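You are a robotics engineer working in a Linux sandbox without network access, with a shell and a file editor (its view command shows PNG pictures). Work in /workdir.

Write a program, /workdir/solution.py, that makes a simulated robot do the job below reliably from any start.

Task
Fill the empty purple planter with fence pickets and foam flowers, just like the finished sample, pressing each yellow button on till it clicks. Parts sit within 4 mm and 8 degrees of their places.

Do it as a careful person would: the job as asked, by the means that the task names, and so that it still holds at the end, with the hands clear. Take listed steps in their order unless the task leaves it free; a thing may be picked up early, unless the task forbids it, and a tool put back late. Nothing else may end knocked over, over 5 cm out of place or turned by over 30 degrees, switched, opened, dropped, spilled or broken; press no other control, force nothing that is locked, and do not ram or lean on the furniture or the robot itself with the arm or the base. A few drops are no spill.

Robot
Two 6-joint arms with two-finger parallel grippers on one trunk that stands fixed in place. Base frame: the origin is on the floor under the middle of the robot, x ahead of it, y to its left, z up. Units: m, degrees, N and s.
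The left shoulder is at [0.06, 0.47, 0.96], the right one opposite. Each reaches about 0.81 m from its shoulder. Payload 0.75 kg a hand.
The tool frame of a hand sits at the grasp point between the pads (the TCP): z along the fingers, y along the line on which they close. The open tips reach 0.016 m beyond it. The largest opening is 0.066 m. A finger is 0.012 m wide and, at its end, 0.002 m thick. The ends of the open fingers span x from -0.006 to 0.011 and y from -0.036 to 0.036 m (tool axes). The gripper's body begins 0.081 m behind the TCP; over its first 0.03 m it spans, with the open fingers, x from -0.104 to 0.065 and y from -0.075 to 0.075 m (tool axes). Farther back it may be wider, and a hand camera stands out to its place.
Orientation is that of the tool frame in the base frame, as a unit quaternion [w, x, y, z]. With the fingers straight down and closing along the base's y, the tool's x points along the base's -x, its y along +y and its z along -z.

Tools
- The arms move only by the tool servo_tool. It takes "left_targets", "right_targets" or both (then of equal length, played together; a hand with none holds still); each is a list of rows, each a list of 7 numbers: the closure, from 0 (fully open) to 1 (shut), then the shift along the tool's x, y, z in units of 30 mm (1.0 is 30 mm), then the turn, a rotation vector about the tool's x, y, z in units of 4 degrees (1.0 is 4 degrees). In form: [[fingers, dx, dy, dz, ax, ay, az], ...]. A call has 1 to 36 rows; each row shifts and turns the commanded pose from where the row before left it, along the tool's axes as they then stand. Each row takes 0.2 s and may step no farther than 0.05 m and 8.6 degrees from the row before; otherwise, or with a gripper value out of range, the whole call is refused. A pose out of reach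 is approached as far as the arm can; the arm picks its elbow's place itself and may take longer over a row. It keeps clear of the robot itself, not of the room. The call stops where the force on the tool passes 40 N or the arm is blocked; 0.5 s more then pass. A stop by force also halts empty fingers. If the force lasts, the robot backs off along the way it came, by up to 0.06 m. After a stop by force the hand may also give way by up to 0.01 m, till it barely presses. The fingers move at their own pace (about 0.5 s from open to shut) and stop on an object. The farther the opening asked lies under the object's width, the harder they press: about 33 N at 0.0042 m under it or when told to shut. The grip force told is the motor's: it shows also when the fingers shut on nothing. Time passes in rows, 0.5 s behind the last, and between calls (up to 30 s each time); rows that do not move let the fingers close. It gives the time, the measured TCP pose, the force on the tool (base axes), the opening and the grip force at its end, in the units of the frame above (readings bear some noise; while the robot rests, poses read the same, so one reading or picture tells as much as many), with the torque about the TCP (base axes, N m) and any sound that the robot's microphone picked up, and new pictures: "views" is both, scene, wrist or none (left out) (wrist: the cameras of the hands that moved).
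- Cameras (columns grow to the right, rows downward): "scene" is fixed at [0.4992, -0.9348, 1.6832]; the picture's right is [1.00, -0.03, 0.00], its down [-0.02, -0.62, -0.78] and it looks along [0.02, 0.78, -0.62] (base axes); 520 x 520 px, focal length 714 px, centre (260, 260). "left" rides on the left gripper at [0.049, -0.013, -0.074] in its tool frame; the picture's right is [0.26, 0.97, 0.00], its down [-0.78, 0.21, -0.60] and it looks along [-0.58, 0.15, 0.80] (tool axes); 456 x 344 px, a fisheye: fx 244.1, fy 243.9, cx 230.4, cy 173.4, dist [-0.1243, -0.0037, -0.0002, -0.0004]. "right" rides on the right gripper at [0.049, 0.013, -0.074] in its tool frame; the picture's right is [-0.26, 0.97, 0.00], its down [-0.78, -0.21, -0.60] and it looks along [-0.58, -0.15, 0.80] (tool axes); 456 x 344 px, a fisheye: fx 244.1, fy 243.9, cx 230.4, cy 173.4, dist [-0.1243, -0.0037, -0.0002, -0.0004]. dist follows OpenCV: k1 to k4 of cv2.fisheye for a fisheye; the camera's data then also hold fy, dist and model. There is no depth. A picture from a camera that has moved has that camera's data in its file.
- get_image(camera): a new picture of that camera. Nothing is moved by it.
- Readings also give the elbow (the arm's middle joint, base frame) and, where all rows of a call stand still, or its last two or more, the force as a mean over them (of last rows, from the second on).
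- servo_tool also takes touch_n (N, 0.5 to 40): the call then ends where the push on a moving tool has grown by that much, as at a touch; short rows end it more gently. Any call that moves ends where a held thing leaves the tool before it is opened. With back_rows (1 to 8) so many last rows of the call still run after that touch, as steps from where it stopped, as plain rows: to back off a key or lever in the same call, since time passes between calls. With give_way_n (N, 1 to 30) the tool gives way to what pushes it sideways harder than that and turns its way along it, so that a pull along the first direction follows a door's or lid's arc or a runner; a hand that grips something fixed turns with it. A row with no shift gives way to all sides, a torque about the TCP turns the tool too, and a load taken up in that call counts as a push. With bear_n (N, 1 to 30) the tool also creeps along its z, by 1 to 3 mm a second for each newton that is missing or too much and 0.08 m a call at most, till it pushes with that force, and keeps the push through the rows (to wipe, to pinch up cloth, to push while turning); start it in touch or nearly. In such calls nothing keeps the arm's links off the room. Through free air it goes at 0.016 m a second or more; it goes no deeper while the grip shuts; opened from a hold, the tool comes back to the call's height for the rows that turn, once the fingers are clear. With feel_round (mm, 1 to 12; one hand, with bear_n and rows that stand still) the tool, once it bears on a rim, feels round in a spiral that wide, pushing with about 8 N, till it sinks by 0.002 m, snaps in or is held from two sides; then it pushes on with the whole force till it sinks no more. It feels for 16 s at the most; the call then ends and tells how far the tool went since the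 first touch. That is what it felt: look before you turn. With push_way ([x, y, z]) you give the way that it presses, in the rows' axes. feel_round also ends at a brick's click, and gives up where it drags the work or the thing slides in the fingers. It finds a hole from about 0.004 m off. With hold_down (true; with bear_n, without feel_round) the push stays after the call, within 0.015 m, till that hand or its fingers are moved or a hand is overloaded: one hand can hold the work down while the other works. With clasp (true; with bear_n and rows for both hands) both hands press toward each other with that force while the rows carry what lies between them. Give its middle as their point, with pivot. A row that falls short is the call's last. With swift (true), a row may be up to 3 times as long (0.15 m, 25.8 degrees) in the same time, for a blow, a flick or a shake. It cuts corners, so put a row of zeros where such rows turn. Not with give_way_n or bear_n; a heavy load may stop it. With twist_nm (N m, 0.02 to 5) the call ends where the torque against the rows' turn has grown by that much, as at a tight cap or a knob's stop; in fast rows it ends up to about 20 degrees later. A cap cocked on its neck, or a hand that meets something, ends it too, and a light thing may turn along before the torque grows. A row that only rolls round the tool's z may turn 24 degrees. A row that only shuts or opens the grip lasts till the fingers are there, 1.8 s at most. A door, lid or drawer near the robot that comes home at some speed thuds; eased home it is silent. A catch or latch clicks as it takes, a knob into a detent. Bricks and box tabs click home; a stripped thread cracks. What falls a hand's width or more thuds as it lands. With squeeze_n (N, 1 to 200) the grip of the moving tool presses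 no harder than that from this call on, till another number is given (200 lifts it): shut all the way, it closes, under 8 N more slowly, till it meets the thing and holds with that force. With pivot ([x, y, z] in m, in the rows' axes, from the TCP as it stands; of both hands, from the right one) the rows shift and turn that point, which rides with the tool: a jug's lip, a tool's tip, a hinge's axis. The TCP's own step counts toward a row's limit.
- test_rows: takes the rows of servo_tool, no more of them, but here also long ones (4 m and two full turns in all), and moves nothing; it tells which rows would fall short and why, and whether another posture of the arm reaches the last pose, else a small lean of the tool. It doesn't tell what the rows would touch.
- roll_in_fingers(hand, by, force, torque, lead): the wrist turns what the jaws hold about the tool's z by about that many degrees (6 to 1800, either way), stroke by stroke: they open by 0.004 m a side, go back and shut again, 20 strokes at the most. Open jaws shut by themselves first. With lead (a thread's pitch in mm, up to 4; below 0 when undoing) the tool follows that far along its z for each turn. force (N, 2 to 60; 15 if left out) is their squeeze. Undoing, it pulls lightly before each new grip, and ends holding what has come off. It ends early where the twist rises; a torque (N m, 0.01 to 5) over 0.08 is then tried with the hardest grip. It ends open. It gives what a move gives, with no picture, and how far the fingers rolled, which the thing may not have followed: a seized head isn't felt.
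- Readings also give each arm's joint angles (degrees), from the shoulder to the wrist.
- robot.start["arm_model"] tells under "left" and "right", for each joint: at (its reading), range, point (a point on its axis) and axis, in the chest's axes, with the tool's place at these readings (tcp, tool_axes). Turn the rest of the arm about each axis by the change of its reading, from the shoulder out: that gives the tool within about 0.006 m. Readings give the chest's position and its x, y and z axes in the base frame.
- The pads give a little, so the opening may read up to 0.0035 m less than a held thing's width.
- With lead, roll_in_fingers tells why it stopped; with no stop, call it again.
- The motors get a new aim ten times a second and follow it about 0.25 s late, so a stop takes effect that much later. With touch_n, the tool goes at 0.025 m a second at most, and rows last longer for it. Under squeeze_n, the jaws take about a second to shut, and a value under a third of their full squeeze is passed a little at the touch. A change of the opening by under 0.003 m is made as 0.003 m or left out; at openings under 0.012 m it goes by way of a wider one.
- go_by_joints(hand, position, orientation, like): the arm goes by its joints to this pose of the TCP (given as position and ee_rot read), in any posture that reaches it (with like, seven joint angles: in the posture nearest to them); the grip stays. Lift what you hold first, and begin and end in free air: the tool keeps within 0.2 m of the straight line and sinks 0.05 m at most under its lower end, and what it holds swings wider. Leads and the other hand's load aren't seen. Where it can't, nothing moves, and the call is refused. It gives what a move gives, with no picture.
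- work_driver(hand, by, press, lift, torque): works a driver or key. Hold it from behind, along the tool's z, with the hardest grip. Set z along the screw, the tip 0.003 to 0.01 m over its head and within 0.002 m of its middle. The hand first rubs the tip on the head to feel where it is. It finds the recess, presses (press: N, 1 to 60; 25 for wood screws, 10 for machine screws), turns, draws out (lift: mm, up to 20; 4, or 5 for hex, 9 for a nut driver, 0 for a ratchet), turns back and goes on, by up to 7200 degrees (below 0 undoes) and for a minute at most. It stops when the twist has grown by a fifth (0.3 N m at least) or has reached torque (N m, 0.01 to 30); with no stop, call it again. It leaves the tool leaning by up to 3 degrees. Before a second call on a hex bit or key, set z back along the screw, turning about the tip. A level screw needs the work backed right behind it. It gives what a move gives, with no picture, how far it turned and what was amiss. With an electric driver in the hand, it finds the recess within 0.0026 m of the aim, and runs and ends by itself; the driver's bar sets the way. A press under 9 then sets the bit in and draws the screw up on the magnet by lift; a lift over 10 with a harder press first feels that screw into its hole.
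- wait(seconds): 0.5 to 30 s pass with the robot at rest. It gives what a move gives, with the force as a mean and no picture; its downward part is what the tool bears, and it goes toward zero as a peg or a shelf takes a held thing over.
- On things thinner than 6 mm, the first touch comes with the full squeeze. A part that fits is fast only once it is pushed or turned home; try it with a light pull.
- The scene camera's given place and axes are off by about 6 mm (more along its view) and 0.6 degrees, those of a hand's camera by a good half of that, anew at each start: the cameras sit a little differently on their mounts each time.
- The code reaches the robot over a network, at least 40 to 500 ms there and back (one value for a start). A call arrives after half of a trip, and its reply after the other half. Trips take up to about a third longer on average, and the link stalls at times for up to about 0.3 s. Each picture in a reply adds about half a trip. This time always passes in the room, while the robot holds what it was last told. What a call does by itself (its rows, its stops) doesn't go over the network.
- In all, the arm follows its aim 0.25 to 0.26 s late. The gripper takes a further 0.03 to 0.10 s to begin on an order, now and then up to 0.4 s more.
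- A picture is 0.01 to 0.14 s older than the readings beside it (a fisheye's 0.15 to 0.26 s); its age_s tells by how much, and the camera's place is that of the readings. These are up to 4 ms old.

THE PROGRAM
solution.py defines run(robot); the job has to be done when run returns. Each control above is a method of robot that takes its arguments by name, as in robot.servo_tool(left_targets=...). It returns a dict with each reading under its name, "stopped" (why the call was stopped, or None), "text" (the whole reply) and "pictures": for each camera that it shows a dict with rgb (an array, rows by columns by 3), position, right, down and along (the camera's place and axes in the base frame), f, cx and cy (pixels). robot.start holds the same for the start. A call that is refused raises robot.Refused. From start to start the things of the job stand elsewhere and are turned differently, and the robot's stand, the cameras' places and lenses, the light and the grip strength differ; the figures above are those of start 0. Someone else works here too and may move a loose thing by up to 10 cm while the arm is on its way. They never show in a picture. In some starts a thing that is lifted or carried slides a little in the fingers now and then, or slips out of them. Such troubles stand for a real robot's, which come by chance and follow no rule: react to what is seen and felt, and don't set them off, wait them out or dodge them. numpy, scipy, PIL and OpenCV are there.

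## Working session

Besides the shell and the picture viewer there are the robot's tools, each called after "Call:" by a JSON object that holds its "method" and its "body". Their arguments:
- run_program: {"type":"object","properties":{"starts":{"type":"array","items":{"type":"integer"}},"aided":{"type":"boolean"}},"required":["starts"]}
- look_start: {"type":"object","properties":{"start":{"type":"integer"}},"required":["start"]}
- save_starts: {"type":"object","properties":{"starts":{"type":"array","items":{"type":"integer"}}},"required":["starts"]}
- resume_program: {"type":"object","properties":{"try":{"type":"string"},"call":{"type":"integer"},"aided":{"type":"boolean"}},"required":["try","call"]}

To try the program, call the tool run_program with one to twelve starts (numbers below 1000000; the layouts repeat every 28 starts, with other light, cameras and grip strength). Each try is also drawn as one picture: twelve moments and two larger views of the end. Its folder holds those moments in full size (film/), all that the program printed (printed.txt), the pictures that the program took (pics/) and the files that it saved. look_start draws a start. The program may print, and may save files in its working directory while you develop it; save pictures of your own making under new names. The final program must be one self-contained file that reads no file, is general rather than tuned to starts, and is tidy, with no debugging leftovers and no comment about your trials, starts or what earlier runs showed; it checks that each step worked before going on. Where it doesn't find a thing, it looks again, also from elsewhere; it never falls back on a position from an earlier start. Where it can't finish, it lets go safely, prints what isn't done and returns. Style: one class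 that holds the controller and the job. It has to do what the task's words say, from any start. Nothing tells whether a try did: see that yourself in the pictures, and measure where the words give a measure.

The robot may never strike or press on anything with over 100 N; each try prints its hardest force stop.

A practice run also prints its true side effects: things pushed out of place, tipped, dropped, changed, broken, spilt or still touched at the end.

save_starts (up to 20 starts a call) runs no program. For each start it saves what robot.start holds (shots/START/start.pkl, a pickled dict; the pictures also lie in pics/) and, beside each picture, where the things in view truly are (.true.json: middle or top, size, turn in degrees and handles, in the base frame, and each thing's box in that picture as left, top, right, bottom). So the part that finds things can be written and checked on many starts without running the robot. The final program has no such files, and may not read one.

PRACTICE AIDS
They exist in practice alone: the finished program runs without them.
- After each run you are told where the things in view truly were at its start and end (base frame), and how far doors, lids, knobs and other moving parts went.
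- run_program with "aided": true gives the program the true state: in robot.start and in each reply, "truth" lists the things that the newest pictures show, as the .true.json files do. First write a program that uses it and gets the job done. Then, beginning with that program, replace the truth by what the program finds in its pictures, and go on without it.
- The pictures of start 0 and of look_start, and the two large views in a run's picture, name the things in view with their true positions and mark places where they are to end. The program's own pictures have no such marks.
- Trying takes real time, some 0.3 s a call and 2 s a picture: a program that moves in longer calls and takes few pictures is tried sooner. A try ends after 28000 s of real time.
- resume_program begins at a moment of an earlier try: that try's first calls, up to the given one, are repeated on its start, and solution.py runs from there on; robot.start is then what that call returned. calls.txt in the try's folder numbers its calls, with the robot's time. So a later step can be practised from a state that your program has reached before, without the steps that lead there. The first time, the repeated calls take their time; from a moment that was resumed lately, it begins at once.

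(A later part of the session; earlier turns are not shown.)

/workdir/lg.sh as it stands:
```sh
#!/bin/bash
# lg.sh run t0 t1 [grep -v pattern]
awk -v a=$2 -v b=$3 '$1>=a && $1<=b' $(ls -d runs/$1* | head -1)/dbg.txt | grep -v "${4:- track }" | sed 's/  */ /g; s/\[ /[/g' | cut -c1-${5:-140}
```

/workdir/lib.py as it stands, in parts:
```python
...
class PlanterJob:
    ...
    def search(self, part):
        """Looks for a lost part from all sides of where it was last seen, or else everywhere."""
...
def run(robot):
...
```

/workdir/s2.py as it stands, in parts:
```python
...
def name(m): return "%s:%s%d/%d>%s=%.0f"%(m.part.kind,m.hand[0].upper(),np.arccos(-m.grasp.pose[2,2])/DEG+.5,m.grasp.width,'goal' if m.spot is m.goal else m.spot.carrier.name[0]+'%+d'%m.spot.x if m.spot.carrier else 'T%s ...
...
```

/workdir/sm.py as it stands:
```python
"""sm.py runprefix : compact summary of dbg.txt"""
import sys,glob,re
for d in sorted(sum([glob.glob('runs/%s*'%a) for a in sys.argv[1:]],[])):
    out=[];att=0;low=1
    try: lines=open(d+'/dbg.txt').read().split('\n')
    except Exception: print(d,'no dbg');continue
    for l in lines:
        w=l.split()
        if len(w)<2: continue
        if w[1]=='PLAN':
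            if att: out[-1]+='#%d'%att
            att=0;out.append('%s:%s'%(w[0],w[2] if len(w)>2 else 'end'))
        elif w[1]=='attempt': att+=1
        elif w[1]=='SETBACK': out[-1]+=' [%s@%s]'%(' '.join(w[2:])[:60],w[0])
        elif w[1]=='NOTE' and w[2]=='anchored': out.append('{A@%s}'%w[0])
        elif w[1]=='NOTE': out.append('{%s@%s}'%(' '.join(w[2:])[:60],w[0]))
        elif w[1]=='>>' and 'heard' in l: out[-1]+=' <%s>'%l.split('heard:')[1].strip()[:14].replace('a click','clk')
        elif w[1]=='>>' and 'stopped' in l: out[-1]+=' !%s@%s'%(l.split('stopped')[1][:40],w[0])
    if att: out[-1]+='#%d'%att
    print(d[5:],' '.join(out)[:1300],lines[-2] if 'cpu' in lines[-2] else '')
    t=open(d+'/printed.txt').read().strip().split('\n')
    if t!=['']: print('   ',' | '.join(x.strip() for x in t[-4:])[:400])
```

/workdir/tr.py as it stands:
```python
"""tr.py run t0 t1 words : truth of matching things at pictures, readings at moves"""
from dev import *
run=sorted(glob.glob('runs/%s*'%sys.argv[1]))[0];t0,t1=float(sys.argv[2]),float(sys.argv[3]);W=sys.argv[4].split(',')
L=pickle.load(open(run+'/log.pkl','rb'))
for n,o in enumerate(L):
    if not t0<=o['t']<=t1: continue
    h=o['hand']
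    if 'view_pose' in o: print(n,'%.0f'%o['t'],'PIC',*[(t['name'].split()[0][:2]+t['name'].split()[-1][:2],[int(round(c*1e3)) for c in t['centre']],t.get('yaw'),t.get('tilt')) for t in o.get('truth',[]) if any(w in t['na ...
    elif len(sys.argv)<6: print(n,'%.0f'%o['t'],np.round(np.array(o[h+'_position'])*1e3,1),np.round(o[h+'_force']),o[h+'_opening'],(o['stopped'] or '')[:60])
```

```bash
cd /workdir && ./lg.sh 040_start261 1075 1117 "track\|spin" | cut -c1-170 | head -60; python3 tr.py 040_start261 1085 1117 button | grep PIC | cut -c1-200
```

```text
1075 refind 0.47 0.45 128 [16.95 -64.33 4.84]
1075 locate 881 button *0.94/16/0.0 1.00/16/0.0 [4.3 1.2 0.24 0.03 0.03 1.06]
1079 locate 883 button *0.65/40/0.0 0.65/40/0.0 [0.8 -1.81 0.8 0.02 -0.03 0.53]
1082 locate 886 button *0.53/43/0.0 0.53/43/0.0 [-0.77 1.54 -0.72 0.02 -0.06 3.02]
1085 at grasp 0.27
1087 opening 15.4
1088 locate 893 button held 0.55/29/0.9 *0.67/30/0.9 0.66/29/0.9 [-0.04 0.21 0.56 0. 0. -0. ]
1094 locate 895 button held 0.39/28/0.0 *0.70/30/1.0 0.77/30/1.0 [0.03 -0.08 -1.09 0. -0. -0. ]
1097 locate 897 button held 0.61/31/0.9 *0.73/30/1.0 0.73/30/1.0 [0.29 -0.19 0.03 -0. 0. 0. ]
1097 locate 897 pink blossom *0.97/92/0.0 0.97/92/0.0 [-0.63 -0.39 1.01 -0.04 -0.25 -0.41]
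1097 pin 0.67 24 [0.72 -0.72 -0.01] [-1.17 -0.14 0.19]
1100 locate 899 button held *0.77/30/1.0 0.80/30/1.0 0.80/30/1.0 [0. -0. 0.01 -0. 0. 0. ]
1104 locate 904 button held 0.50/30/0.2 0.50/30/0.2 *0.59/29/0.4 [0.08 -0.05 -0.04 -0. 0. 0. ]
1104 attempt 0 0.56
1104 probe [0.2 0.18 4.98] off 0.37 step 2.0 force 0.0 [4.6 7.8 3.5]
1105 probe [-0.29 -0.93 0.43] off 1.02 step 2.0 force 0.0 [6.2 8.4 4.6]
1106 probe [0.34 -0.21 -1.69] off 0.48 step 2.0 force 0.0 [4.7 4.6 4.8]
1107 probe [1.36 1.29 -2.27] off 2.17 step 2.0 force 0.9 [9.5 12.4 7.3]
1108 probe [0.71 0.75 -2.25] off 1.33 step 2.0 force 2.2 [1.1 0.7 2.5]
1108 probe [0.05 -0.07 -2.25] off 0.29 step 5.4 force 5.7 [13.2 18.1 7.2]
1109 probe [0.5 -0.07 -3.22] off 0.82 step 5.4 force 8.6 [13.6 17.3 8.3]
1110 probe [-0.67 1.01 -3.56] off 1.46 step 5.4 force 11.9 [11.9 16.8 11.9]
1110 contact [-0.59 0.96 -3.6 ]
1111 probe [-0.75 1.77 -3.19] off 2.18 step 2.0 force 1.5 [-12.8 -17.9 2.3]
1112 probe [1.22 1.71 -3.37] off 2.55 step 5.4 force 4.9 [13.3 17.5 10.4]
1112 probe [0.06 0.25 -3.23] off 0.69 step 5.4 force 8.5 [12. 16.5 9. ]
1113 probe [1.2 -0.55 -3.33] off 1.49 step 5.4 force 11.9 [12.5 16.7 11.8]
1114 probe [1.44 -0.58 -3.62] off 1.74 step 5.4 force 15.2 [13.1 15.9 13. ]
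1116 locate 919 button held 0.07/30/0.0 *0.38/26/0.0 0.38/26/0.0 [-0.18 0.13 1.79 -0. -0. -0. ]
1116 SETBACK the button doesn't go on
1116 NOTE set free [369.56 8.35 783.21] 35.0 0.99
893 1088 PIC ('flbu', [465, 194, 844], 19.0, 0) ('flbu', [463, 140, 891], 73.0, 0) ('flbu', [334, -173, 793], -32.0, 0)
895 1094 PIC ('flbu', [465, 194, 844], 19.0, 0) ('flbu', [463, 140, 891], 73.0, 0) ('flbu', [451, 76, 927], -106.0, 2)
897 1097 PIC ('flbu', [465, 194, 844], 19.0, 0) ('flbu', [463, 140, 891], 73.0, 0) ('flbu', [461, 81, 897], -91.0, 2)
899 1100 PIC ('flbu', [465, 194, 844], 19.0, 0) ('flbu', [463, 140, 891], 73.0, 0) ('flbu', [458, 81, 885], -91.0, 2)
904 1104 PIC ('flbu', [465, 194, 844], 19.0, 0) ('flbu', [463, 140, 891], 73.0, 0) ('flbu', [460, 83, 882], -91.0, 3)
919 1116 PIC ('flbu', [465, 194, 844], 19.0, 0) ('flbu', [463, 140, 891], 73.0, 0) ('flbu', [461, 84, 887], -97.0, 10)
```

Call:
{"method": "run_program", "body": {"starts": [269,270,271,272,273,274,275,276,277,278,279,281], "aided": true}}

```text
start 269: the program ran to its end; ended at 1368 s after 987 calls; force stops 0; side effects: none; picture: runs/041_start269/film.png
truly, at the start (base frame, m): doll planter middle [0.481, 0.077, 0.778], turned 112.0 degrees; short fence picket middle [0.515, -0.192, 0.816], turned -89.0 degrees; tall fence picket middle [0.514, -0.237, 0.828], turned -89.0 degrees; tall fence picket middle [0.513, -0.102, 0.828], turned -89.0 degrees; short fence picket middle [0.514, -0.147, 0.816], turned -89.0 degrees; medium flower stem middle [0.475, -0.17, 0.81], turned -89.0 degrees; foam blossom middle [0.374, 0.094, 0.764], turned 88.0 degrees; tall flower stem middle [0.476, -0.225, 0.823], turned -89.0 degrees; foam blossom middle [0.342, 0.024, 0.764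], turned 76.0 degrees; short flower stem middle [0.475, -0.115, 0.799], turned -89.0 degrees; foam blossom middle [0.339, 0.159, 0.764], turned 56.0 degrees; flower button middle [0.613, -0.255, 0.766], turned 127.0 degrees; flower button middle [0.32, -0.154, 0.766], turned -21.0 degrees; flower button middle [0.328, -0.233, 0.766], turned 31.0 degrees; stick holder middle [0.497, -0.17, 0.771], turned -89.0 degrees; sample planter middle [0.412, 0.349, 0.829], turned -117.0 degrees
truly, at the end (base frame, m): doll planter middle [0.481, 0.077, 0.778], turned 112.0 degrees; short fence picket middle [0.434, 0.131, 0.822], turned -68.0 degrees; tall fence picket middle [0.467, 0.047, 0.834], turned -68.0 degrees; tall fence picket middle [0.45, 0.089, 0.834], turned -68.0 degrees; short fence picket middle [0.485, 0.005, 0.822], turned -68.0 degrees; medium flower stem middle [0.515, 0.032, 0.82], turned -23.0 degrees; foam blossom middle [0.517, 0.034, 0.856], turned 54.0 degrees; tall flower stem middle [0.492, 0.082, 0.832], turned -23.0 degrees; foam blossom middle [0.492, 0.082, 0.881], turned 113.0 degrees; foam blossom middle [0.472, 0.133, 0.834], turned 112.0 degrees; flower button middle [0.516, 0.034, 0.866], turned -150.0 degrees; flower button middle [0.471, 0.132, 0.844], turned 25.0 degrees; flower button middle [0.492, 0.082, 0.891], turned 92.0 degrees; sample planter middle [0.412, 0.349, 0.829], turned -117.0 degrees; foam strip middle [0.633, 0.47, 0.761], turned -95.0 degrees; foam strip middle [0.629, 0.415, 0.761], turned -91.0 degrees
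truly, parts that move: glue gun trigger slides from 0 (shut) to 10 (open) mm: -0 at the start, -0 to -0 on the way, -0 at the end; punch lever turns from 0 (shut) to 20 (open) degrees: -0 at the start, -0 to -0 on the way, -0 at the end; punch catch drawer slides from 0 (shut) to 62 (open) mm: 0 at the start, 0 to 0 on the way, 0 at the end; punch ram slides from 0 (shut) to 22 (open) mm: 22 at the start, 22 to 22 on the way, 22 at the end; right desk drawer slides from 0 (shut) to 320 (open) mm: 0 at the start, 0 to 0 on the way, 0 at the end; glue gun switch slides from 0 (shut) to 9 (open) mm: 0 at the start, 0 to 0 on the way, 0 at the end

start 270: the program ran to its end; ended at 969 s after 634 calls; force stops 0; side effects: none; picture: runs/041_start270/film.png
truly, at the start (base frame, m): doll planter middle [0.374, 0.153, 0.778], turned -178.0 degrees; short fence picket middle [0.482, -0.055, 0.816], turned -79.0 degrees; tall fence picket middle [0.489, -0.099, 0.828], turned -79.0 degrees; tall fence picket middle [0.464, 0.033, 0.828], turned -79.0 degrees; short fence picket middle [0.473, -0.011, 0.816], turned -79.0 degrees; medium flower stem middle [0.439, -0.04, 0.81], turned -79.0 degrees; foam blossom middle [0.333, -0.013, 0.764], turned 15.0 degrees; tall flower stem middle [0.45, -0.094, 0.823], turned -79.0 degrees; foam blossom middle [0.34, 0.246, 0.764], turned -109.0 degrees; short flower stem middle [0.429, 0.014, 0.799], turned -79.0 degrees; foam blossom middle [0.35, 0.339, 0.764], turned -77.0 degrees; flower button middle [0.273, 0.275, 0.766], turned 51.0 degrees; flower button middle [0.343, 0.08, 0.766], turned 157.0 degrees; flower button middle [0.271, 0.051, 0.766], turned -61.0 degrees; stick holder middle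 [0.461, -0.036, 0.771], turned -79.0 degrees; punch lever middle [0.617, 0.335, 0.847], turned to -0.0 degrees (shut 0.0, open 20.0)
truly, at the end (base frame, m): doll planter middle [0.374, 0.153, 0.778], turned -178.0 degrees; short fence picket middle [0.442, 0.131, 0.822], turned 2.0 degrees; tall fence picket middle [0.353, 0.13, 0.834], turned 2.0 degrees; tall fence picket middle [0.398, 0.128, 0.834], turned -178.0 degrees; short fence picket middle [0.307, 0.127, 0.822], turned 2.0 degrees; foam blossom middle [0.428, 0.167, 0.856], turned -178.0 degrees; tall flower stem middle [0.373, 0.165, 0.832], turned -146.0 degrees; foam blossom middle [0.373, 0.166, 0.881], turned -58.0 degrees; foam blossom middle [0.319, 0.164, 0.834], turned -118.0 degrees; flower button middle [0.319, 0.163, 0.844], turned -23.0 degrees; flower button middle [0.373, 0.165, 0.891], turned 41.0 degrees; flower button middle [0.428, 0.166, 0.866], turned -122.0 degrees; sample planter middle [0.408, 0.495, 0.829], turned -72.0 degrees; foam strip middle [0.575, 0.51, 0.761], turned -87.0 degrees; foam strip middle [0.579, 0.565, 0.761], turned -91.0 degrees; foam strip middle [0.583, 0.62, 0.761], turned -95.0 degrees
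truly, parts that move: punch lever turns from 0 (shut) to 20 (open) degrees: -0 at the start, -0 to -0 on the way, -0 at the end; glue gun trigger slides from 0 (shut) to 10 (open) mm: -0 at the start, -0 to -0 on the way, -0 at the end; right desk drawer slides from 0 (shut) to 320 (open) mm: 0 at the start, 0 to 0 on the way, 0 at the end; punch catch drawer slides from 0 (shut) to 62 (open) mm: 0 at the start, 0 to 0 on the way, 0 at the end; punch ram slides from 0 (shut) to 22 (open) mm: 22 at the start, 22 to 22 on the way, 22 at the end; glue gun switch slides from 0 (shut) to 9 (open) mm: 0 at the start, 0 to 0 on the way, 0 at the end

start 271: the program ran to its end; ended at 811 s after 656 calls; force stops 0; side effects: none; picture: runs/041_start271/film.png
truly, at the start (base frame, m): doll planter middle [0.471, -0.027, 0.778], turned -96.0 degrees; short fence picket middle [0.443, -0.266, 0.816], turned -93.0 degrees; tall fence picket middle [0.44, -0.311, 0.828], turned -93.0 degrees; tall fence picket middle [0.447, -0.176, 0.828], turned -93.0 degrees; short fence picket middle [0.446, -0.221, 0.816], turned -93.0 degrees; medium flower stem middle [0.406, -0.241, 0.81], turned -93.0 degrees; foam blossom middle [0.266, 0.045, 0.764], turned -155.0 degrees; tall flower stem middle [0.403, -0.296, 0.823], turned -93.0 degrees; foam blossom middle [0.335, -0.012, 0.764], turned -10.0 degrees; short flower stem middle [0.409, -0.186, 0.799], turned -93.0 degrees; foam blossom middle [0.353, 0.096, 0.764], turned -133.0 degrees; flower button middle [0.443, 0.171, 0.766], turned 61.0 degrees; flower button middle [0.325, -0.176, 0.766], turned -106.0 degrees; flower button middle [0.285, -0.149, 0.766], turned 65.0 degrees; sample planter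 middle [0.34, 0.285, 0.829], turned -83.0 degrees; stick holder middle [0.428, -0.242, 0.771], turned -93.0 degrees
truly, at the end (base frame, m): doll planter middle [0.471, -0.027, 0.778], turned -96.0 degrees; short fence picket middle [0.503, 0.037, 0.822], turned -96.0 degrees; tall fence picket middle [0.492, -0.052, 0.834], turned -96.0 degrees; tall fence picket middle [0.497, -0.007, 0.834], turned -96.0 degrees; short fence picket middle [0.487, -0.097, 0.822], turned -97.0 degrees; medium flower stem middle [0.466, 0.029, 0.819], turned -21.0 degrees; foam blossom middle [0.465, 0.03, 0.856], turned 24.0 degrees; tall flower stem middle [0.459, -0.025, 0.832], turned -51.0 degrees; foam blossom middle [0.458, -0.026, 0.881], turned -157.0 degrees; short flower stem middle [0.453, -0.08, 0.808], turned -125.0 degrees; foam blossom middle [0.452, -0.08, 0.834], turned 144.0 degrees; flower button middle [0.466, 0.029, 0.866], turned -49.0 degrees; flower button middle [0.452, -0.08, 0.844], turned -148.0 degrees; flower button middle [0.459, -0.025, 0.891], turned -1.0 degrees; sample planter middle [0.34, 0.285, 0.829], turned -83.0 degrees; foam strip middle [0.583, 0.42, 0.761], turned -95.0 degrees
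truly, parts that move: glue gun trigger slides from 0 (shut) to 10 (open) mm: -0 at the start, -0 to -0 on the way, -0 at the end; punch lever turns from 0 (shut) to 20 (open) degrees: -0 at the start, -0 to -0 on the way, -0 at the end; punch ram slides from 0 (shut) to 22 (open) mm: 22 at the start, 22 to 22 on the way, 22 at the end; punch catch drawer slides from 0 (shut) to 62 (open) mm: 0 at the start, 0 to 0 on the way, 0 at the end; right desk drawer slides from 0 (shut) to 320 (open) mm: 0 at the start, 0 to 0 on the way, 0 at the end

start 272: the program ran to its end; ended at 1051 s after 776 calls; force stops 0; side effects: none; picture: runs/041_start272/film.png
truly, at the start (base frame, m): doll planter middle [0.467, 0.081, 0.778], turned 88.0 degrees; short fence picket middle [0.483, -0.154, 0.816], turned -89.0 degrees; tall fence picket middle [0.483, -0.199, 0.828], turned -89.0 degrees; tall fence picket middle [0.481, -0.064, 0.828], turned -89.0 degrees; short fence picket middle [0.482, -0.109, 0.816], turned -89.0 degrees; medium flower stem middle [0.444, -0.132, 0.81], turned -89.0 degrees; foam blossom middle [0.339, -0.137, 0.764], turned -60.0 degrees; tall flower stem middle [0.445, -0.187, 0.823], turned -89.0 degrees; foam blossom middle [0.357, 0.278, 0.764], turned -154.0 degrees; short flower stem middle [0.443, -0.077, 0.799], turned -89.0 degrees; foam blossom middle [0.346, 0.165, 0.764], turned -108.0 degrees; flower button middle [0.303, -0.023, 0.766], turned 79.0 degrees; flower button middle [0.362, -0.06, 0.766], turned -39.0 degrees; flower button middle [0.273, 0.154, 0.766], turned 28.0 degrees; punch lever middle [0.617, 0.235, 0.847], turned to -0.0 degrees (shut 0.0, open 20.0); stick holder middle [0.466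, -0.131, 0.771], turned -89.0 degrees
truly, at the end (base frame, m): doll planter middle [0.465, 0.081, 0.778], turned 88.0 degrees; short fence picket middle [0.438, 0.014, 0.822], turned -92.0 degrees; tall fence picket middle [0.44, 0.059, 0.834], turned -92.0 degrees; tall fence picket middle [0.444, 0.104, 0.834], turned -92.0 degrees; short fence picket middle [0.442, 0.149, 0.822], turned -92.0 degrees; medium flower stem middle [0.475, 0.026, 0.819], turned -47.0 degrees; foam blossom middle [0.475, 0.025, 0.856], turned -32.0 degrees; tall flower stem middle [0.476, 0.08, 0.832], turned -17.0 degrees; foam blossom middle [0.477, 0.081, 0.881], turned 148.0 degrees; short flower stem middle [0.479, 0.136, 0.808], turned -47.0 degrees; foam blossom middle [0.48, 0.136, 0.834], turned -32.0 degrees; flower button middle [0.479, 0.136, 0.844], turned 142.0 degrees; flower button middle [0.475, 0.026, 0.866], turned 5.0 degrees; flower button middle [0.476, 0.08, 0.891], turned 102.0 degrees; sample planter middle [0.424, 0.415, 0.829], turned -90.0 degrees; foam strip middle [0.575, 0.41, 0.761], turned -87.0 degrees
truly, parts that move: punch lever turns from 0 (shut) to 20 (open) degrees: -0 at the start, -0 to -0 on the way, -0 at the end; glue gun trigger slides from 0 (shut) to 10 (open) mm: -0 at the start, -0 to -0 on the way, -0 at the end; punch ram slides from 0 (shut) to 22 (open) mm: 22 at the start, 22 to 22 on the way, 22 at the end; punch catch drawer slides from 0 (shut) to 62 (open) mm: 0 at the start, 0 to 0 on the way, 0 at the end; right desk drawer slides from 0 (shut) to 320 (open) mm: 0 at the start, 0 to 0 on the way, 0 at the end

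start 273: the program ran to its end; ended at 1028 s after 830 calls; force stops 0; side effects: none; picture: runs/041_start273/film.png
truly, at the start (base frame, m): doll planter middle [0.433, 0.089, 0.778], turned -87.0 degrees; short fence picket middle [0.466, -0.148, 0.816], turned -96.0 degrees; tall fence picket middle [0.46, -0.192, 0.828], turned -96.0 degrees; tall fence picket middle [0.474, -0.058, 0.828], turned -96.0 degrees; short fence picket middle [0.47, -0.103, 0.816], turned -96.0 degrees; medium flower stem middle [0.429, -0.121, 0.81], turned -96.0 degrees; foam blossom middle [0.293, -0.054, 0.764], turned 168.0 degrees; tall flower stem middle [0.424, -0.176, 0.823], turned -96.0 degrees; foam blossom middle [0.318, 0.331, 0.764], turned -165.0 degrees; short flower stem middle [0.435, -0.067, 0.799], turned -96.0 degrees; foam blossom middle [0.297, 0.242, 0.764], turned 45.0 degrees; flower button middle [0.361, -0.051, 0.766], turned 18.0 degrees; flower button middle [0.347, 0.161, 0.766], turned 148.0 degrees; flower button middle [0.346, -0.106, 0.766], turned 35.0 degrees; stick holder middle [0.451, -0.124, 0.771], turned -96.0 degrees; sample planter middle [0.457, 0.316, 0.829], turned -95.0 degrees
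truly, at the end (base frame, m): doll planter middle [0.433, 0.089, 0.778], turned -87.0 degrees; short fence picket middle [0.453, 0.158, 0.822], turned -87.0 degrees; tall fence picket middle [0.46, 0.069, 0.834], turned -87.0 degrees; tall fence picket middle [0.453, 0.113, 0.834], turned -87.0 degrees; short fence picket middle [0.46, 0.023, 0.822], turned -87.0 degrees; medium flower stem middle [0.418, 0.143, 0.819], turned -115.0 degrees; foam blossom middle [0.418, 0.143, 0.856], turned -145.0 degrees; tall flower stem middle [0.421, 0.089, 0.832], turned -26.0 degrees; foam blossom middle [0.421, 0.089, 0.881], turned -87.0 degrees; short flower stem middle [0.424, 0.034, 0.808], turned -101.0 degrees; foam blossom middle [0.425, 0.034, 0.834], turned 154.0 degrees; flower button middle [0.418, 0.143, 0.866], turned 53.0 degrees; flower button middle [0.424, 0.034, 0.844], turned 148.0 degrees; flower button middle [0.421, 0.089, 0.891], turned 58.0 degrees; sample planter middle [0.457, 0.316, 0.829], turned -95.0 degrees; foam strip middle [0.583, 0.52, 0.761], turned -95.0 degrees
truly, parts that move: glue gun trigger slides from 0 (shut) to 10 (open) mm: -0 at the start, -0 to -0 on the way, -0 at the end; punch lever turns from 0 (shut) to 20 (open) degrees: -0 at the start, -0 to -0 on the way, -0 at the end; punch ram slides from 0 (shut) to 22 (open) mm: 22 at the start, 22 to 22 on the way, 22 at the end; punch catch drawer slides from 0 (shut) to 62 (open) mm: 0 at the start, 0 to 0 on the way, 0 at the end; right desk drawer slides from 0 (shut) to 320 (open) mm: 0 at the start, 0 to 0 on the way, 0 at the end

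start 274: the program ran to its end; ended at 1179 s after 742 calls; force stops 0; side effects: none; picture: runs/041_start274/film.png
truly, at the start (base frame, m): doll planter middle [0.457, 0.086, 0.778], turned -73.0 degrees; short fence picket middle [0.457, -0.145, 0.816], turned -91.0 degrees; tall fence picket middle [0.456, -0.19, 0.828], turned -91.0 degrees; tall fence picket middle [0.459, -0.055, 0.828], turned -91.0 degrees; short fence picket middle [0.459, -0.1, 0.816], turned -91.0 degrees; medium flower stem middle [0.419, -0.122, 0.81], turned -91.0 degrees; foam blossom middle [0.346, 0.106, 0.764], turned 109.0 degrees; tall flower stem middle [0.418, -0.177, 0.823], turned -91.0 degrees; foam blossom middle [0.259, 0.056, 0.764], turned 121.0 degrees; short flower stem middle [0.42, -0.067, 0.799], turned -91.0 degrees; foam blossom middle [0.304, 0.216, 0.764], turned 143.0 degrees; flower button middle [0.321, 0.045, 0.766], turned 120.0 degrees; flower button middle [0.287, -0.051, 0.766], turned -122.0 degrees; flower button middle [0.511, -0.062, 0.766], turned -164.0 degrees; punch lever middle [0.617, 0.235, 0.847], turned to -0.0 degrees (shut 0.0, open 20.0); punch ram middle [0.59, 0.235, 0.794], slid to 0.022 (shut 0.0, open 0.022)
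truly, at the end (base frame, m): doll planter middle [0.457, 0.086, 0.778], turned -73.0 degrees; short fence picket middle [0.459, 0.157, 0.822], turned -73.0 degrees; tall fence picket middle [0.489, 0.072, 0.834], turned -73.0 degrees; tall fence picket middle [0.474, 0.115, 0.834], turned -73.0 degrees; short fence picket middle [0.498, 0.028, 0.822], turned -73.0 degrees; foam blossom middle [0.429, 0.135, 0.856], turned 166.0 degrees; tall flower stem middle [0.445, 0.082, 0.832], turned -28.0 degrees; foam blossom middle [0.445, 0.082, 0.881], turned -73.0 degrees; foam blossom middle [0.461, 0.03, 0.834], turned -72.0 degrees; flower button middle [0.445, 0.082, 0.891], turned -159.0 degrees; flower button middle [0.43, 0.135, 0.866], turned -77.0 degrees; flower button middle [0.461, 0.03, 0.844], turned -133.0 degrees; sample planter middle [0.363, 0.409, 0.829], turned -81.0 degrees; foam strip middle [0.583, 0.52, 0.761], turned -95.0 degrees; foam strip middle [0.579, 0.465, 0.761], turned -91.0 degrees; foam strip middle [0.575, 0.41, 0.761], turned -87.0 degrees
truly, parts that move: punch lever turns from 0 (shut) to 20 (open) degrees: -0 at the start, -0 to -0 on the way, -0 at the end; punch ram slides from 0 (shut) to 22 (open) mm: 22 at the start, 22 to 22 on the way, 22 at the end; glue gun trigger slides from 0 (shut) to 10 (open) mm: -0 at the start, -0 to -0 on the way, -0 at the end; punch catch drawer slides from 0 (shut) to 62 (open) mm: 0 at the start, 0 to 0 on the way, 0 at the end; glue gun switch slides from 0 (shut) to 9 (open) mm: 0 at the start, 0 to 0 on the way, 0 at the end; right desk drawer slides from 0 (shut) to 320 (open) mm: 0 at the start, 0 to 0 on the way, 0 at the end

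start 275: the program ran to its end; ended at 923 s after 706 calls; force stops 0; side effects: none; picture: runs/041_start275/film.png
truly, at the start (base frame, m): doll planter middle [0.467, 0.147, 0.778], turned -78.0 degrees; short fence picket middle [0.374, -0.116, 0.816], turned -104.0 degrees; tall fence picket middle [0.362, -0.16, 0.828], turned -104.0 degrees; tall fence picket middle [0.394, -0.029, 0.828], turned -104.0 degrees; short fence picket middle [0.384, -0.073, 0.816], turned -104.0 degrees; medium flower stem middle [0.341, -0.085, 0.81], turned -104.0 degrees; foam blossom middle [0.243, 0.103, 0.764], turned 117.0 degrees; tall flower stem middle [0.328, -0.139, 0.823], turned -104.0 degrees; foam blossom middle [0.318, 0.3, 0.764], turned -50.0 degrees; short flower stem middle [0.354, -0.032, 0.799], turned -104.0 degrees; foam blossom middle [0.313, 0.186, 0.764], turned 110.0 degrees; flower button middle [0.328, 0.095, 0.766], turned 119.0 degrees; flower button middle [0.341, 0.051, 0.766], turned -138.0 degrees; flower button middle [0.447, -0.222, 0.766], turned 87.0 degrees; stick holder middle [0.362, -0.091, 0.771], turned -104.0 degrees; glue gun trigger middle [0.594, -0.063, 0.775], slid to -0.0 (shut 0.0, open 0.01)
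truly, at the end (base frame, m): doll planter middle [0.467, 0.147, 0.778], turned -78.0 degrees; short fence picket middle [0.503, 0.086, 0.822], turned 102.0 degrees; tall fence picket middle [0.485, 0.174, 0.834], turned -78.0 degrees; tall fence picket middle [0.495, 0.13, 0.834], turned -78.0 degrees; short fence picket middle [0.478, 0.218, 0.822], turned -78.0 degrees; medium flower stem middle [0.443, 0.198, 0.819], turned -78.0 degrees; foam blossom middle [0.443, 0.198, 0.856], turned -77.0 degrees; tall flower stem middle [0.455, 0.144, 0.832], turned 13.0 degrees; foam blossom middle [0.455, 0.145, 0.881], turned -18.0 degrees; short flower stem middle [0.467, 0.091, 0.808], turned -33.0 degrees; foam blossom middle [0.467, 0.092, 0.834], turned 102.0 degrees; flower button middle [0.455, 0.144, 0.891], turned 141.0 degrees; flower button middle [0.443, 0.198, 0.866], turned -115.0 degrees; sample planter middle [0.431, 0.391, 0.829], turned -91.0 degrees; foam strip middle [0.583, 0.52, 0.761], turned -95.0 degrees; foam strip middle [0.579, 0.465, 0.761], turned -91.0 degrees
truly, parts that move: glue gun trigger slides from 0 (shut) to 10 (open) mm: -0 at the start, -0 to -0 on the way, -0 at the end; punch lever turns from 0 (shut) to 20 (open) degrees: -0 at the start, -0 to -0 on the way, -0 at the end; punch ram slides from 0 (shut) to 22 (open) mm: 22 at the start, 22 to 22 on the way, 22 at the end; punch catch drawer slides from 0 (shut) to 62 (open) mm: 0 at the start, 0 to 0 on the way, 0 at the end; right desk drawer slides from 0 (shut) to 320 (open) mm: 0 at the start, 0 to 0 on the way, 0 at the end

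start 276: the program ran to its end; ended at 1300 s after 812 calls; force stops 0; side effects: none; picture: runs/041_start276/film.png
truly, at the start (base frame, m): doll planter middle [0.478, 0.124, 0.778], turned -94.0 degrees; short fence picket middle [0.47, -0.136, 0.816], turned -94.0 degrees; tall fence picket middle [0.467, -0.181, 0.828], turned -94.0 degrees; tall fence picket middle [0.476, -0.046, 0.828], turned -94.0 degrees; short fence picket middle [0.473, -0.091, 0.816], turned -94.0 degrees; medium flower stem middle [0.433, -0.111, 0.81], turned -94.0 degrees; foam blossom middle [0.358, -0.102, 0.764], turned -54.0 degrees; tall flower stem middle [0.43, -0.166, 0.823], turned -94.0 degrees; foam blossom middle [0.338, 0.107, 0.764], turned 1.0 degrees; short flower stem middle [0.437, -0.056, 0.799], turned -94.0 degrees; foam blossom middle [0.282, 0.236, 0.764], turned 20.0 degrees; flower button middle [0.373, 0.187, 0.766], turned 77.0 degrees; flower button middle [0.273, 0.053, 0.766], turned 140.0 degrees; flower button middle [0.398, 0.089, 0.766], turned 18.0 degrees; stick holder middle [0.455, -0.112, 0.771], turned -94.0 degrees; sample planter middle [0.375, 0.388, 0.829], turned -63.0 degrees
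truly, at the end (base frame, m): doll planter middle [0.478, 0.124, 0.778], turned -94.0 degrees; short fence picket middle [0.508, 0.189, 0.822], turned -94.0 degrees; tall fence picket middle [0.502, 0.1, 0.835], turned -94.0 degrees; tall fence picket middle [0.506, 0.145, 0.834], turned -94.0 degrees; short fence picket middle [0.497, 0.055, 0.822], turned -95.0 degrees; foam blossom middle [0.469, 0.18, 0.856], turned -35.0 degrees; foam blossom middle [0.466, 0.125, 0.881], turned 26.0 degrees; foam blossom middle [0.462, 0.07, 0.834], turned 147.0 degrees; flower button middle [0.469, 0.181, 0.866], turned 113.0 degrees; flower button middle [0.466, 0.125, 0.891], turned 104.0 degrees; sample planter middle [0.375, 0.388, 0.829], turned -63.0 degrees; foam strip middle [0.583, 0.52, 0.761], turned -95.0 degrees; foam strip middle [0.579, 0.465, 0.761], turned -91.0 degrees; foam strip middle [0.575, 0.41, 0.761], turned -87.0 degrees; middle right desk drawer middle [0.421, 0.599, 0.649], slid to 0.0 (shut 0.0, open 0.32)
truly, parts that move: glue gun trigger slides from 0 (shut) to 10 (open) mm: -0 at the start, -0 to -0 on the way, -0 at the end; punch lever turns from 0 (shut) to 20 (open) degrees: -0 at the start, -0 to -0 on the way, -0 at the end; punch ram slides from 0 (shut) to 22 (open) mm: 22 at the start, 22 to 22 on the way, 22 at the end; glue gun switch slides from 0 (shut) to 9 (open) mm: 0 at the start, 0 to 0 on the way, 0 at the end; punch catch drawer slides from 0 (shut) to 62 (open) mm: 0 at the start, 0 to 0 on the way, 0 at the end; right desk drawer slides from 0 (shut) to 320 (open) mm: 0 at the start, 0 to 0 on the way, 0 at the end; middle right desk drawer slides from 0 (shut) to 320 (open) mm: 0 at the start, 0 to 0 on the way, 0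 at the end

start 277: the program ran to its end; ended at 981 s after 754 calls; force stops 0; side effects: none; picture: runs/041_start277/film.png
truly, at the start (base frame, m): doll planter middle [0.48, 0.113, 0.778], turned -88.0 degrees; short fence picket middle [0.419, -0.121, 0.816], turned -84.0 degrees; tall fence picket middle [0.423, -0.166, 0.828], turned -84.0 degrees; tall fence picket middle [0.41, -0.031, 0.828], turned -84.0 degrees; short fence picket middle [0.415, -0.076, 0.816], turned -84.0 degrees; medium flower stem middle [0.378, -0.102, 0.81], turned -84.0 degrees; foam blossom middle [0.37, 0.112, 0.764], turned -2.0 degrees; tall flower stem middle [0.384, -0.157, 0.823], turned -84.0 degrees; foam blossom middle [0.395, 0.204, 0.764], turned 72.0 degrees; short flower stem middle [0.373, -0.048, 0.799], turned -84.0 degrees; foam blossom middle [0.319, 0.299, 0.764], turned 58.0 degrees; flower button middle [0.309, -0.138, 0.766], turned 115.0 degrees; flower button middle [0.265, -0.083, 0.766], turned -33.0 degrees; flower button middle [0.483, -0.206, 0.766], turned -47.0 degrees; sample planter middle [0.442, 0.342, 0.829], turned -88.0 degrees; stick holder middle [0.4, -0.1, 0.771], turned -84.0 degrees
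truly, at the end (base frame, m): doll planter middle [0.48, 0.113, 0.778], turned -88.0 degrees; short fence picket middle [0.508, 0.046, 0.822], turned -88.0 degrees; tall fence picket middle [0.505, 0.137, 0.834], turned -88.0 degrees; tall fence picket middle [0.507, 0.092, 0.834], turned -88.0 degrees; short fence picket middle [0.503, 0.181, 0.822], turned -88.0 degrees; medium flower stem middle [0.466, 0.168, 0.819], turned -88.0 degrees; foam blossom middle [0.465, 0.167, 0.856], turned 32.0 degrees; tall flower stem middle [0.468, 0.112, 0.832], turned -27.0 degrees; foam blossom middle [0.469, 0.112, 0.881], turned 33.0 degrees; short flower stem middle [0.471, 0.057, 0.808], turned -64.0 degrees; foam blossom middle [0.471, 0.058, 0.834], turned -147.0 degrees; flower button middle [0.466, 0.168, 0.866], turned -173.0 degrees; flower button middle [0.468, 0.112, 0.891], turned 95.0 degrees; flower button middle [0.471, 0.057, 0.844], turned -6.0 degrees; sample planter middle [0.442, 0.342, 0.829], turned -88.0 degrees; foam strip middle [0.583, 0.52, 0.761], turned -95.0 degrees
truly, parts that move: glue gun trigger slides from 0 (shut) to 10 (open) mm: -0 at the start, -0 to -0 on the way, -0 at the end; punch lever turns from 0 (shut) to 20 (open) degrees: -0 at the start, -0 to -0 on the way, -0 at the end; punch ram slides from 0 (shut) to 22 (open) mm: 22 at the start, 22 to 22 on the way, 22 at the end; punch catch drawer slides from 0 (shut) to 62 (open) mm: 0 at the start, 0 to 0 on the way, 0 at the end; right desk drawer slides from 0 (shut) to 320 (open) mm: 0 at the start, 0 to 0 on the way, 0 at the end

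start 278: the program ran to its end; ended at 899 s after 636 calls; force stops 0; side effects: none; picture: runs/041_start278/film.png
truly, at the start (base frame, m): doll planter middle [0.482, 0.004, 0.778], turned -91.0 degrees; short fence picket middle [0.486, -0.253, 0.816], turned -90.0 degrees; tall fence picket middle [0.485, -0.298, 0.828], turned -90.0 degrees; tall fence picket middle [0.485, -0.163, 0.828], turned -90.0 degrees; short fence picket middle [0.486, -0.208, 0.816], turned -90.0 degrees; medium flower stem middle [0.447, -0.231, 0.81], turned -90.0 degrees; foam blossom middle [0.397, -0.082, 0.764], turned -179.0 degrees; tall flower stem middle [0.447, -0.286, 0.823], turned -90.0 degrees; foam blossom middle [0.379, 0.067, 0.764], turned -36.0 degrees; short flower stem middle [0.447, -0.176, 0.799], turned -90.0 degrees; foam blossom middle [0.286, 0.027, 0.764], turned 2.0 degrees; flower button middle [0.364, -0.025, 0.766], turned 113.0 degrees; flower button middle [0.438, 0.138, 0.766], turned 6.0 degrees; flower button middle [0.309, -0.07, 0.766], turned 81.0 degrees; sample planter middle [0.436, 0.318, 0.829], turned -68.0 degrees; punch lever middle [0.617, 0.135, 0.847], turned to -0.0 degrees (shut 0.0, open 20.0)
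truly, at the end (base frame, m): doll planter middle [0.481, 0.005, 0.778], turned -91.0 degrees; short fence picket middle [0.505, 0.072, 0.822], turned 89.0 degrees; tall fence picket middle [0.506, -0.018, 0.834], turned -91.0 degrees; tall fence picket middle [0.503, 0.027, 0.834], turned -91.0 degrees; short fence picket middle [0.504, -0.063, 0.822], turned -91.0 degrees; medium flower stem middle [0.47, 0.06, 0.819], turned -30.0 degrees; foam blossom middle [0.469, 0.06, 0.856], turned -151.0 degrees; tall flower stem middle [0.469, 0.006, 0.832], turned -106.0 degrees; foam blossom middle [0.468, 0.006, 0.881], turned -31.0 degrees; short flower stem middle [0.469, -0.049, 0.808], turned -107.0 degrees; foam blossom middle [0.468, -0.049, 0.834], turned -152.0 degrees; flower button middle [0.47, 0.06, 0.866], turned 159.0 degrees; flower button middle [0.468, 0.005, 0.891], turned -38.0 degrees; flower button middle [0.469, -0.049, 0.844], turned 34.0 degrees; sample planter middle [0.436, 0.318, 0.829], turned -68.0 degrees; foam strip middle [0.579, 0.365, 0.761], turned -91.0 degrees
truly, parts that move: punch lever turns from 0 (shut) to 20 (open) degrees: -0 at the start, -0 to -0 on the way, -0 at the end; glue gun trigger slides from 0 (shut) to 10 (open) mm: -0 at the start, -0 to -0 on the way, -0 at the end; punch ram slides from 0 (shut) to 22 (open) mm: 22 at the start, 22 to 22 on the way, 22 at the end; glue gun switch slides from 0 (shut) to 9 (open) mm: 0 at the start, 0 to 0 on the way, 0 at the end; punch catch drawer slides from 0 (shut) to 62 (open) mm: 0 at the start, 0 to 0 on the way, 0 at the end; right desk drawer slides from 0 (shut) to 320 (open) mm: 0 at the start, 0 to 0 on the way, 0 at the end

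start 279: the program ran to its end; ended at 1373 s after 829 calls; force stops 0; side effects: none; picture: runs/041_start279/film.png
truly, at the start (base frame, m): doll planter middle [0.42, 0.049, 0.778], turned -94.0 degrees; short fence picket middle [0.444, -0.181, 0.816], turned -94.0 degrees; tall fence picket middle [0.44, -0.226, 0.828], turned -94.0 degrees; tall fence picket middle [0.449, -0.091, 0.828], turned -94.0 degrees; short fence picket middle [0.447, -0.136, 0.816], turned -94.0 degrees; medium flower stem middle [0.406, -0.156, 0.81], turned -94.0 degrees; foam blossom middle [0.304, -0.072, 0.764], turned -3.0 degrees; tall flower stem middle [0.403, -0.211, 0.823], turned -94.0 degrees; foam blossom middle [0.276, 0.087, 0.764], turned 159.0 degrees; short flower stem middle [0.41, -0.101, 0.799], turned -94.0 degrees; foam blossom middle [0.32, -0.004, 0.764], turned -8.0 degrees; flower button middle [0.345, -0.231, 0.766], turned -38.0 degrees; flower button middle [0.346, 0.103, 0.766], turned -9.0 degrees; flower button middle [0.505, 0.074, 0.766], turned 145.0 degrees; sample planter middle [0.386, 0.323, 0.829], turned -110.0 degrees; stick holder middle [0.428, -0.157, 0.771], turned -94.0 degrees
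truly, at the end (base frame, m): doll planter middle [0.42, 0.048, 0.778], turned -94.0 degrees; short fence picket middle [0.438, -0.02, 0.822], turned -94.0 degrees; tall fence picket middle [0.443, 0.024, 0.834], turned 85.0 degrees; tall fence picket middle [0.446, 0.069, 0.834], turned -95.0 degrees; short fence picket middle [0.448, 0.114, 0.822], turned -96.0 degrees; foam blossom middle [0.413, 0.103, 0.856], turned 86.0 degrees; tall flower stem middle [0.408, 0.05, 0.832], turned -109.0 degrees; foam blossom middle [0.407, 0.05, 0.881], turned 146.0 degrees; short flower stem middle [0.405, -0.005, 0.808], turned -122.0 degrees; foam blossom middle [0.404, -0.006, 0.834], turned -34.0 degrees; flower button middle [0.405, -0.005, 0.844], turned -1.0 degrees; flower button middle [0.412, 0.104, 0.866], turned -56.0 degrees; flower button middle [0.408, 0.05, 0.891], turned -114.0 degrees; sample planter middle [0.386, 0.323, 0.829], turned -110.0 degrees; foam strip middle [0.583, 0.47, 0.761], turned -95.0 degrees; foam strip middle [0.579, 0.415, 0.761], turned -91.0 degrees
truly, parts that move: glue gun trigger slides from 0 (shut) to 10 (open) mm: -0 at the start, -0 to -0 on the way, -0 at the end; punch lever turns from 0 (shut) to 20 (open) degrees: -0 at the start, -0 to -0 on the way, -0 at the end; punch ram slides from 0 (shut) to 22 (open) mm: 22 at the start, 22 to 22 on the way, 22 at the end; punch catch drawer slides from 0 (shut) to 62 (open) mm: 0 at the start, 0 to 0 on the way, 0 at the end; right desk drawer slides from 0 (shut) to 320 (open) mm: 0 at the start, 0 to 0 on the way, 0 at the end

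start 281: the program ran to its end; ended at 1115 s after 765 calls; force stops 0; side effects: none; picture: runs/041_start281/film.png
truly, at the start (base frame, m): doll planter middle [0.332, 0.041, 0.778], turned 171.0 degrees; short fence picket middle [0.467, -0.158, 0.816], turned -90.0 degrees; tall fence picket middle [0.466, -0.203, 0.828], turned -90.0 degrees; tall fence picket middle [0.466, -0.068, 0.828], turned -90.0 degrees; short fence picket middle [0.467, -0.113, 0.816], turned -90.0 degrees; medium flower stem middle [0.428, -0.135, 0.81], turned -90.0 degrees; foam blossom middle [0.347, -0.149, 0.764], turned 78.0 degrees; tall flower stem middle [0.428, -0.19, 0.823], turned -90.0 degrees; foam blossom middle [0.433, 0.164, 0.764], turned 105.0 degrees; short flower stem middle [0.428, -0.08, 0.799], turned -90.0 degrees; foam blossom middle [0.349, 0.141, 0.764], turned 49.0 degrees; flower button middle [0.347, -0.048, 0.766], turned -169.0 degrees; flower button middle [0.288, 0.139, 0.766], turned 70.0 degrees; stick holder middle [0.45, -0.135, 0.771], turned -90.0 degrees; sample planter middle [0.421, 0.357, 0.829], turned -90.0 degrees; glue gun trigger middle [0.594, -0.063, 0.775], slid to -0.0 (shut 0.0, open 0.01)
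truly, at the end (base frame, m): doll planter middle [0.332, 0.041, 0.778], turned 171.0 degrees; short fence picket middle [0.261, 0.028, 0.822], turned -9.0 degrees; tall fence picket middle [0.351, 0.016, 0.834], turned -9.0 degrees; tall fence picket middle [0.306, 0.023, 0.834], turned -9.0 degrees; short fence picket middle [0.394, 0.005, 0.822], turned -9.0 degrees; foam blossom middle [0.388, 0.044, 0.856], turned -10.0 degrees; foam blossom middle [0.334, 0.052, 0.881], turned 172.0 degrees; foam blossom middle [0.279, 0.061, 0.834], turned 51.0 degrees; flower button middle [0.388, 0.044, 0.866], turned -152.0 degrees; flower button middle [0.279, 0.062, 0.844], turned -64.0 degrees; flower button middle [0.334, 0.052, 0.891], turned -126.0 degrees; sample planter middle [0.421, 0.357, 0.829], turned -90.0 degrees; foam strip middle [0.583, 0.52, 0.761], turned -95.0 degrees; foam strip middle [0.579, 0.465, 0.761], turned -91.0 degrees; foam strip middle [0.575, 0.41, 0.761], turned -87.0 degrees; middle right desk drawer middle [0.421, 0.599, 0.649], slid to 0.0 (shut 0.0, open 0.32)
truly, parts that move: glue gun trigger slides from 0 (shut) to 10 (open) mm: -0 at the start, -0 to -0 on the way, -0 at the end; punch lever turns from 0 (shut) to 20 (open) degrees: -0 at the start, -0 to -0 on the way, -0 at the end; right desk drawer slides from 0 (shut) to 320 (open) mm: 0 at the start, 0 to 0 on the way, 0 at the end; punch catch drawer slides from 0 (shut) to 62 (open) mm: 0 at the start, 0 to 0 on the way, 0 at the end; glue gun switch slides from 0 (shut) to 9 (open) mm: 0 at the start, 0 to 0 on the way, 0 at the end; middle right desk drawer slides from 0 (shut) to 320 (open) mm: 0 at the start, 0 to 0 on the way, 0 at the end
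```

```bash
cd /workdir; cat > sb.py <<'EOF'
"""only setbacks / notes / many attempts of a run"""
import sys,glob,re,subprocess
out=subprocess.run(['python3','sm.py']+sys.argv[1:],capture_output=True,text=True).stdout
for line in out.split('\n'):
    if not line.strip(): continue
    name,*_=line.split()
    steps=re.split(r' (?=\d+:[a-z])',line)
    bad=[re.sub(r'=\d+| <snap>|\{eased[^}]*\}','',s) for s in steps[1:] if '[' in s or '!' in s or re.search(r'#([5-9]|\d\d)',s) or 'hangs' in s or 'thud' in s]
    print(name[4:],'snaps',line.count('<snap>'),' | '.join(bad)[:900])
EOF
python3 sb.py 041; grep -h REVIEW runs/04[01]*/dbg.txt | awk '{gsub(/[\[\]]/," "); z=$NF; if (z>1.5||z<-1.5) print}' | head
```

```text
start269 snaps 3 645:spi+67:R56/20#8 | 852:bbu+0:R42/17 [the button doesn't go on@900] {set free [439.66 -30.69 783.28] 48.0 5.99@900} {attitude 0 [0.8 0.67 0.8 ]@957}#1 | 957:bbu+0:L31/17 [the button is not where it should be@986] {attitude 0 [0.68 0.54 0.68]@1040} | 1040:bbu+0:L36/17 ! in row 3 (left hand): the held thing le@1068 [the button is not where it should be@1068] {attitude 0 [0.69 0.55 0.69]@1120} | 1170:bbu+0:L42/17 [the button doesn't go on@1225] {set free [441.4 -29.39 785.09] 48.0 5.99@1225} {attitude 0 [0.7 0.57 0.7 ]@1286}#1
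start270 snaps 3 
start271 snaps 3 614:obl+0:R18/42 [the orange blossom is not where it should be@633]
start272 snaps 3 672:pbl-55:R25/42 [the hand has no room@692]
start273 snaps 3 362:spi-67:L48/20#8
start274 snaps 3 668:bbu-55:L0/17 [the button is not where it should be@680] {attitude 0 [0.97 0.82 0.97]@734}
start275 snaps 3 302:tpi-22:L18/20 [the planter keeps moving@352]#2 | 802:bbu+55:R36/17 [the button is not where it should be@816] {attitude 0 [1. 0.85 1. ]@859}
start276 snaps 3 816:pbl-55:L25/42 <thud stopped i> [the pink blossom is not where it should be@845] | 1103:bbu+55:L10/17 [the button has moved@1128]
start277 snaps 3 
start278 snaps 3 
start279 snaps 3 1001:tst+0:R25/4#7 | 1250:bbu+0:L36/17 [the button has moved@1268] | 1268:bbu+0:L42/17 [the button has moved@1284]
start281 snaps 3 586:pbl-55:L36/42 [the pink blossom is not where it should be@617] | 636:pbl-55:L31/42 [the pink blossom is not where it should be@651] | 926:bbu+0:R36/17 [the button doesn't go on@980] {set free [352.26 -59.55 785.24] 35.0 1.01@980} {attitude 0 [0.88 0.73 0.88]@1043}#1
1212 REVIEW red blossom 55  -1.49 -0.03 -1.63 
1230 REVIEW red blossom 55  -0.33  0.33 -1.52 
918 REVIEW red blossom 55   0.1  -0.28 -1.53 
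1328 REVIEW pink blossom -55   0.06 -0.08 -1.69 
1070 REVIEW red blossom 55  -1.7   1.58 -1.6  
1058 REVIEW pink blossom -55  -0.02  1.58 -1.68 
1360 REVIEW red blossom 55  -0.41 -0.67 -1.82 
1291 REVIEW red blossom 55  -1.09 -0.04 -1.92 
1106 REVIEW red blossom 55   0.04  1.57 -3.91 
```

```bash
cd /workdir && ./lg.sh 041_start275 300 360 "spin\|probe" | cut -c1-170 | head -50
```

```text
302 track 214 right planter True 0.99 106 0.2 [0.21 0.03 0.5 0.08 -0.06 -0.01]
302 track 214 right holder True 1.0 198 0.89 [-0.13 -0.38 0.19 -0.17 -0.11 -0.02]
302 locate 214 tall picket *1.00/39/0.0 1.00/39/0.0 [0.31 -0.33 -0.06 -0.64 -2.7 0.16]
302 PLAN tpi-22:L18/20=12 mst-55:L18/4=11 sst+55:L10/4=10 rbl+55:L10/42=10 tst+0:L42/8=15 pbl-55:L42/42=15 bbu-55:L0/17=10 obl+0:L0/42=10 bb
315 track 218 left planter True 0.98 148 1.85 [-0.63 -0.84 0.61 0.12 -0.2 0.06]
315 track 218 left holder True 1.0 123 1.26 [0.31 0.62 -0.23 -0.24 -0.23 -0.09]
315 track 218 left sample None 0.0 0 [0. 0. 0. 0. 0. 0.]
315 locate 218 tall picket *0.98/51/0.0 0.98/51/0.0 [0. 0.24 0.03 0.15 -0.12 -0.99]
318 track 220 left planter True 0.99 158 1.4 [-0.82 -0.48 0.04 0.1 0.05 0.03]
318 track 220 left holder True 1.0 128 1.93 [0.36 0.64 -0.4 -0.11 -0.14 -0.07]
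318 locate 220 tall picket *0.98/59/0.0 0.98/59/0.0 [-0.01 -0.21 0.01 -0.13 -0.07 -0.25]
321 track 223 left planter True 0.97 149 0.66 [-0.24 -0.12 0.08 0.04 -0.18 0.05]
321 track 223 left holder True 1.0 149 0.93 [0.15 0.47 -0.28 -0.13 -0.03 -0.11]
321 locate 223 tall picket *0.81/101/0.0 0.80/101/0.0 [-0.17 -0.03 -0.39 0.1 0.18 -0.6 ]
323 at grasp 0.56
325 opening 18.9
328 track 230 left planter True 0.98 149 1.98 [-0.39 -0.45 1.14 0.16 -0.09 0.07]
328 track 230 left holder True 1.0 145 4.54 [-0.63 0.01 0.48 -0. -0.27 0.26]
328 track 230 left sample None 0.0 0 [0. 0. 0. 0. 0. 0.]
328 locate 230 tall picket held *0.85/149/1.0 0.85/149/1.0 0.85/149/1.0 [-0.19 -0.92 0.42 -0.66 0.05 -0.14]
336 track 232 left planter True 0.98 92 1.39 [1.7 -0.36 0.47 -0.23 -0.21 0.13]
336 track 232 left holder None 1.0 13 [0. 0. 0. 0. 0. 0.]
336 track 232 left sample None 0.95 21 [0. 0. 0. 0. 0. 0.]
336 locate 232 tall picket held 0.70/152/1.0 *0.84/153/1.0 0.84/153/1.0 [0.35 0.42 -0.2 -0.06 -0.35 -0.12]
344 track 234 left planter True 0.97 120 0.54 [-0.35 -0.59 0.08 -0.2 -0.26 -0.04]
344 track 234 left sample True 0.98 40 0.49 [0.16 -0.38 0.26 0.11 0.05 -0.12]
344 locate 234 tall picket held 0.56/153/1.0 0.60/152/1.0 *0.77/144/1.0 [1.26 0.85 -2.04 0.15 -1.1 -1.32]
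352 track 236 left planter True 0.98 98 0.97 [1.32 0.08 0.75 -0.12 -0.23 0.08]
352 track 236 left holder None 1.0 6 [0. 0. 0. 0. 0. 0.]
352 track 236 left sample None 0.95 21 [0. 0. 0. 0. 0. 0.]
352 locate 236 tall picket held 0.63/146/0.9 0.60/149/0.9 *0.89/150/1.0 [0.88 1.19 2.08 0.05 -0.89 0.91]
352 SETBACK the planter keeps moving
359 track 238 left planter True 0.98 130 3.1 [-0.73 -0.2 0.11 0.23 -0.63 -0.09]
359 track 238 left holder True 1.0 80 0.97 [-0.24 0.6 0.21 -0.09 -0.36 0.11]
359 track 238 left sample None 0.88 32 [0. 0. 0. 0. 0. 0.]
359 locate 238 tall picket held *0.67/151/1.0 0.68/155/1.0 0.76/147/1.0 [0.28 0.77 0.14 0.39 -0.15 0.09]
```

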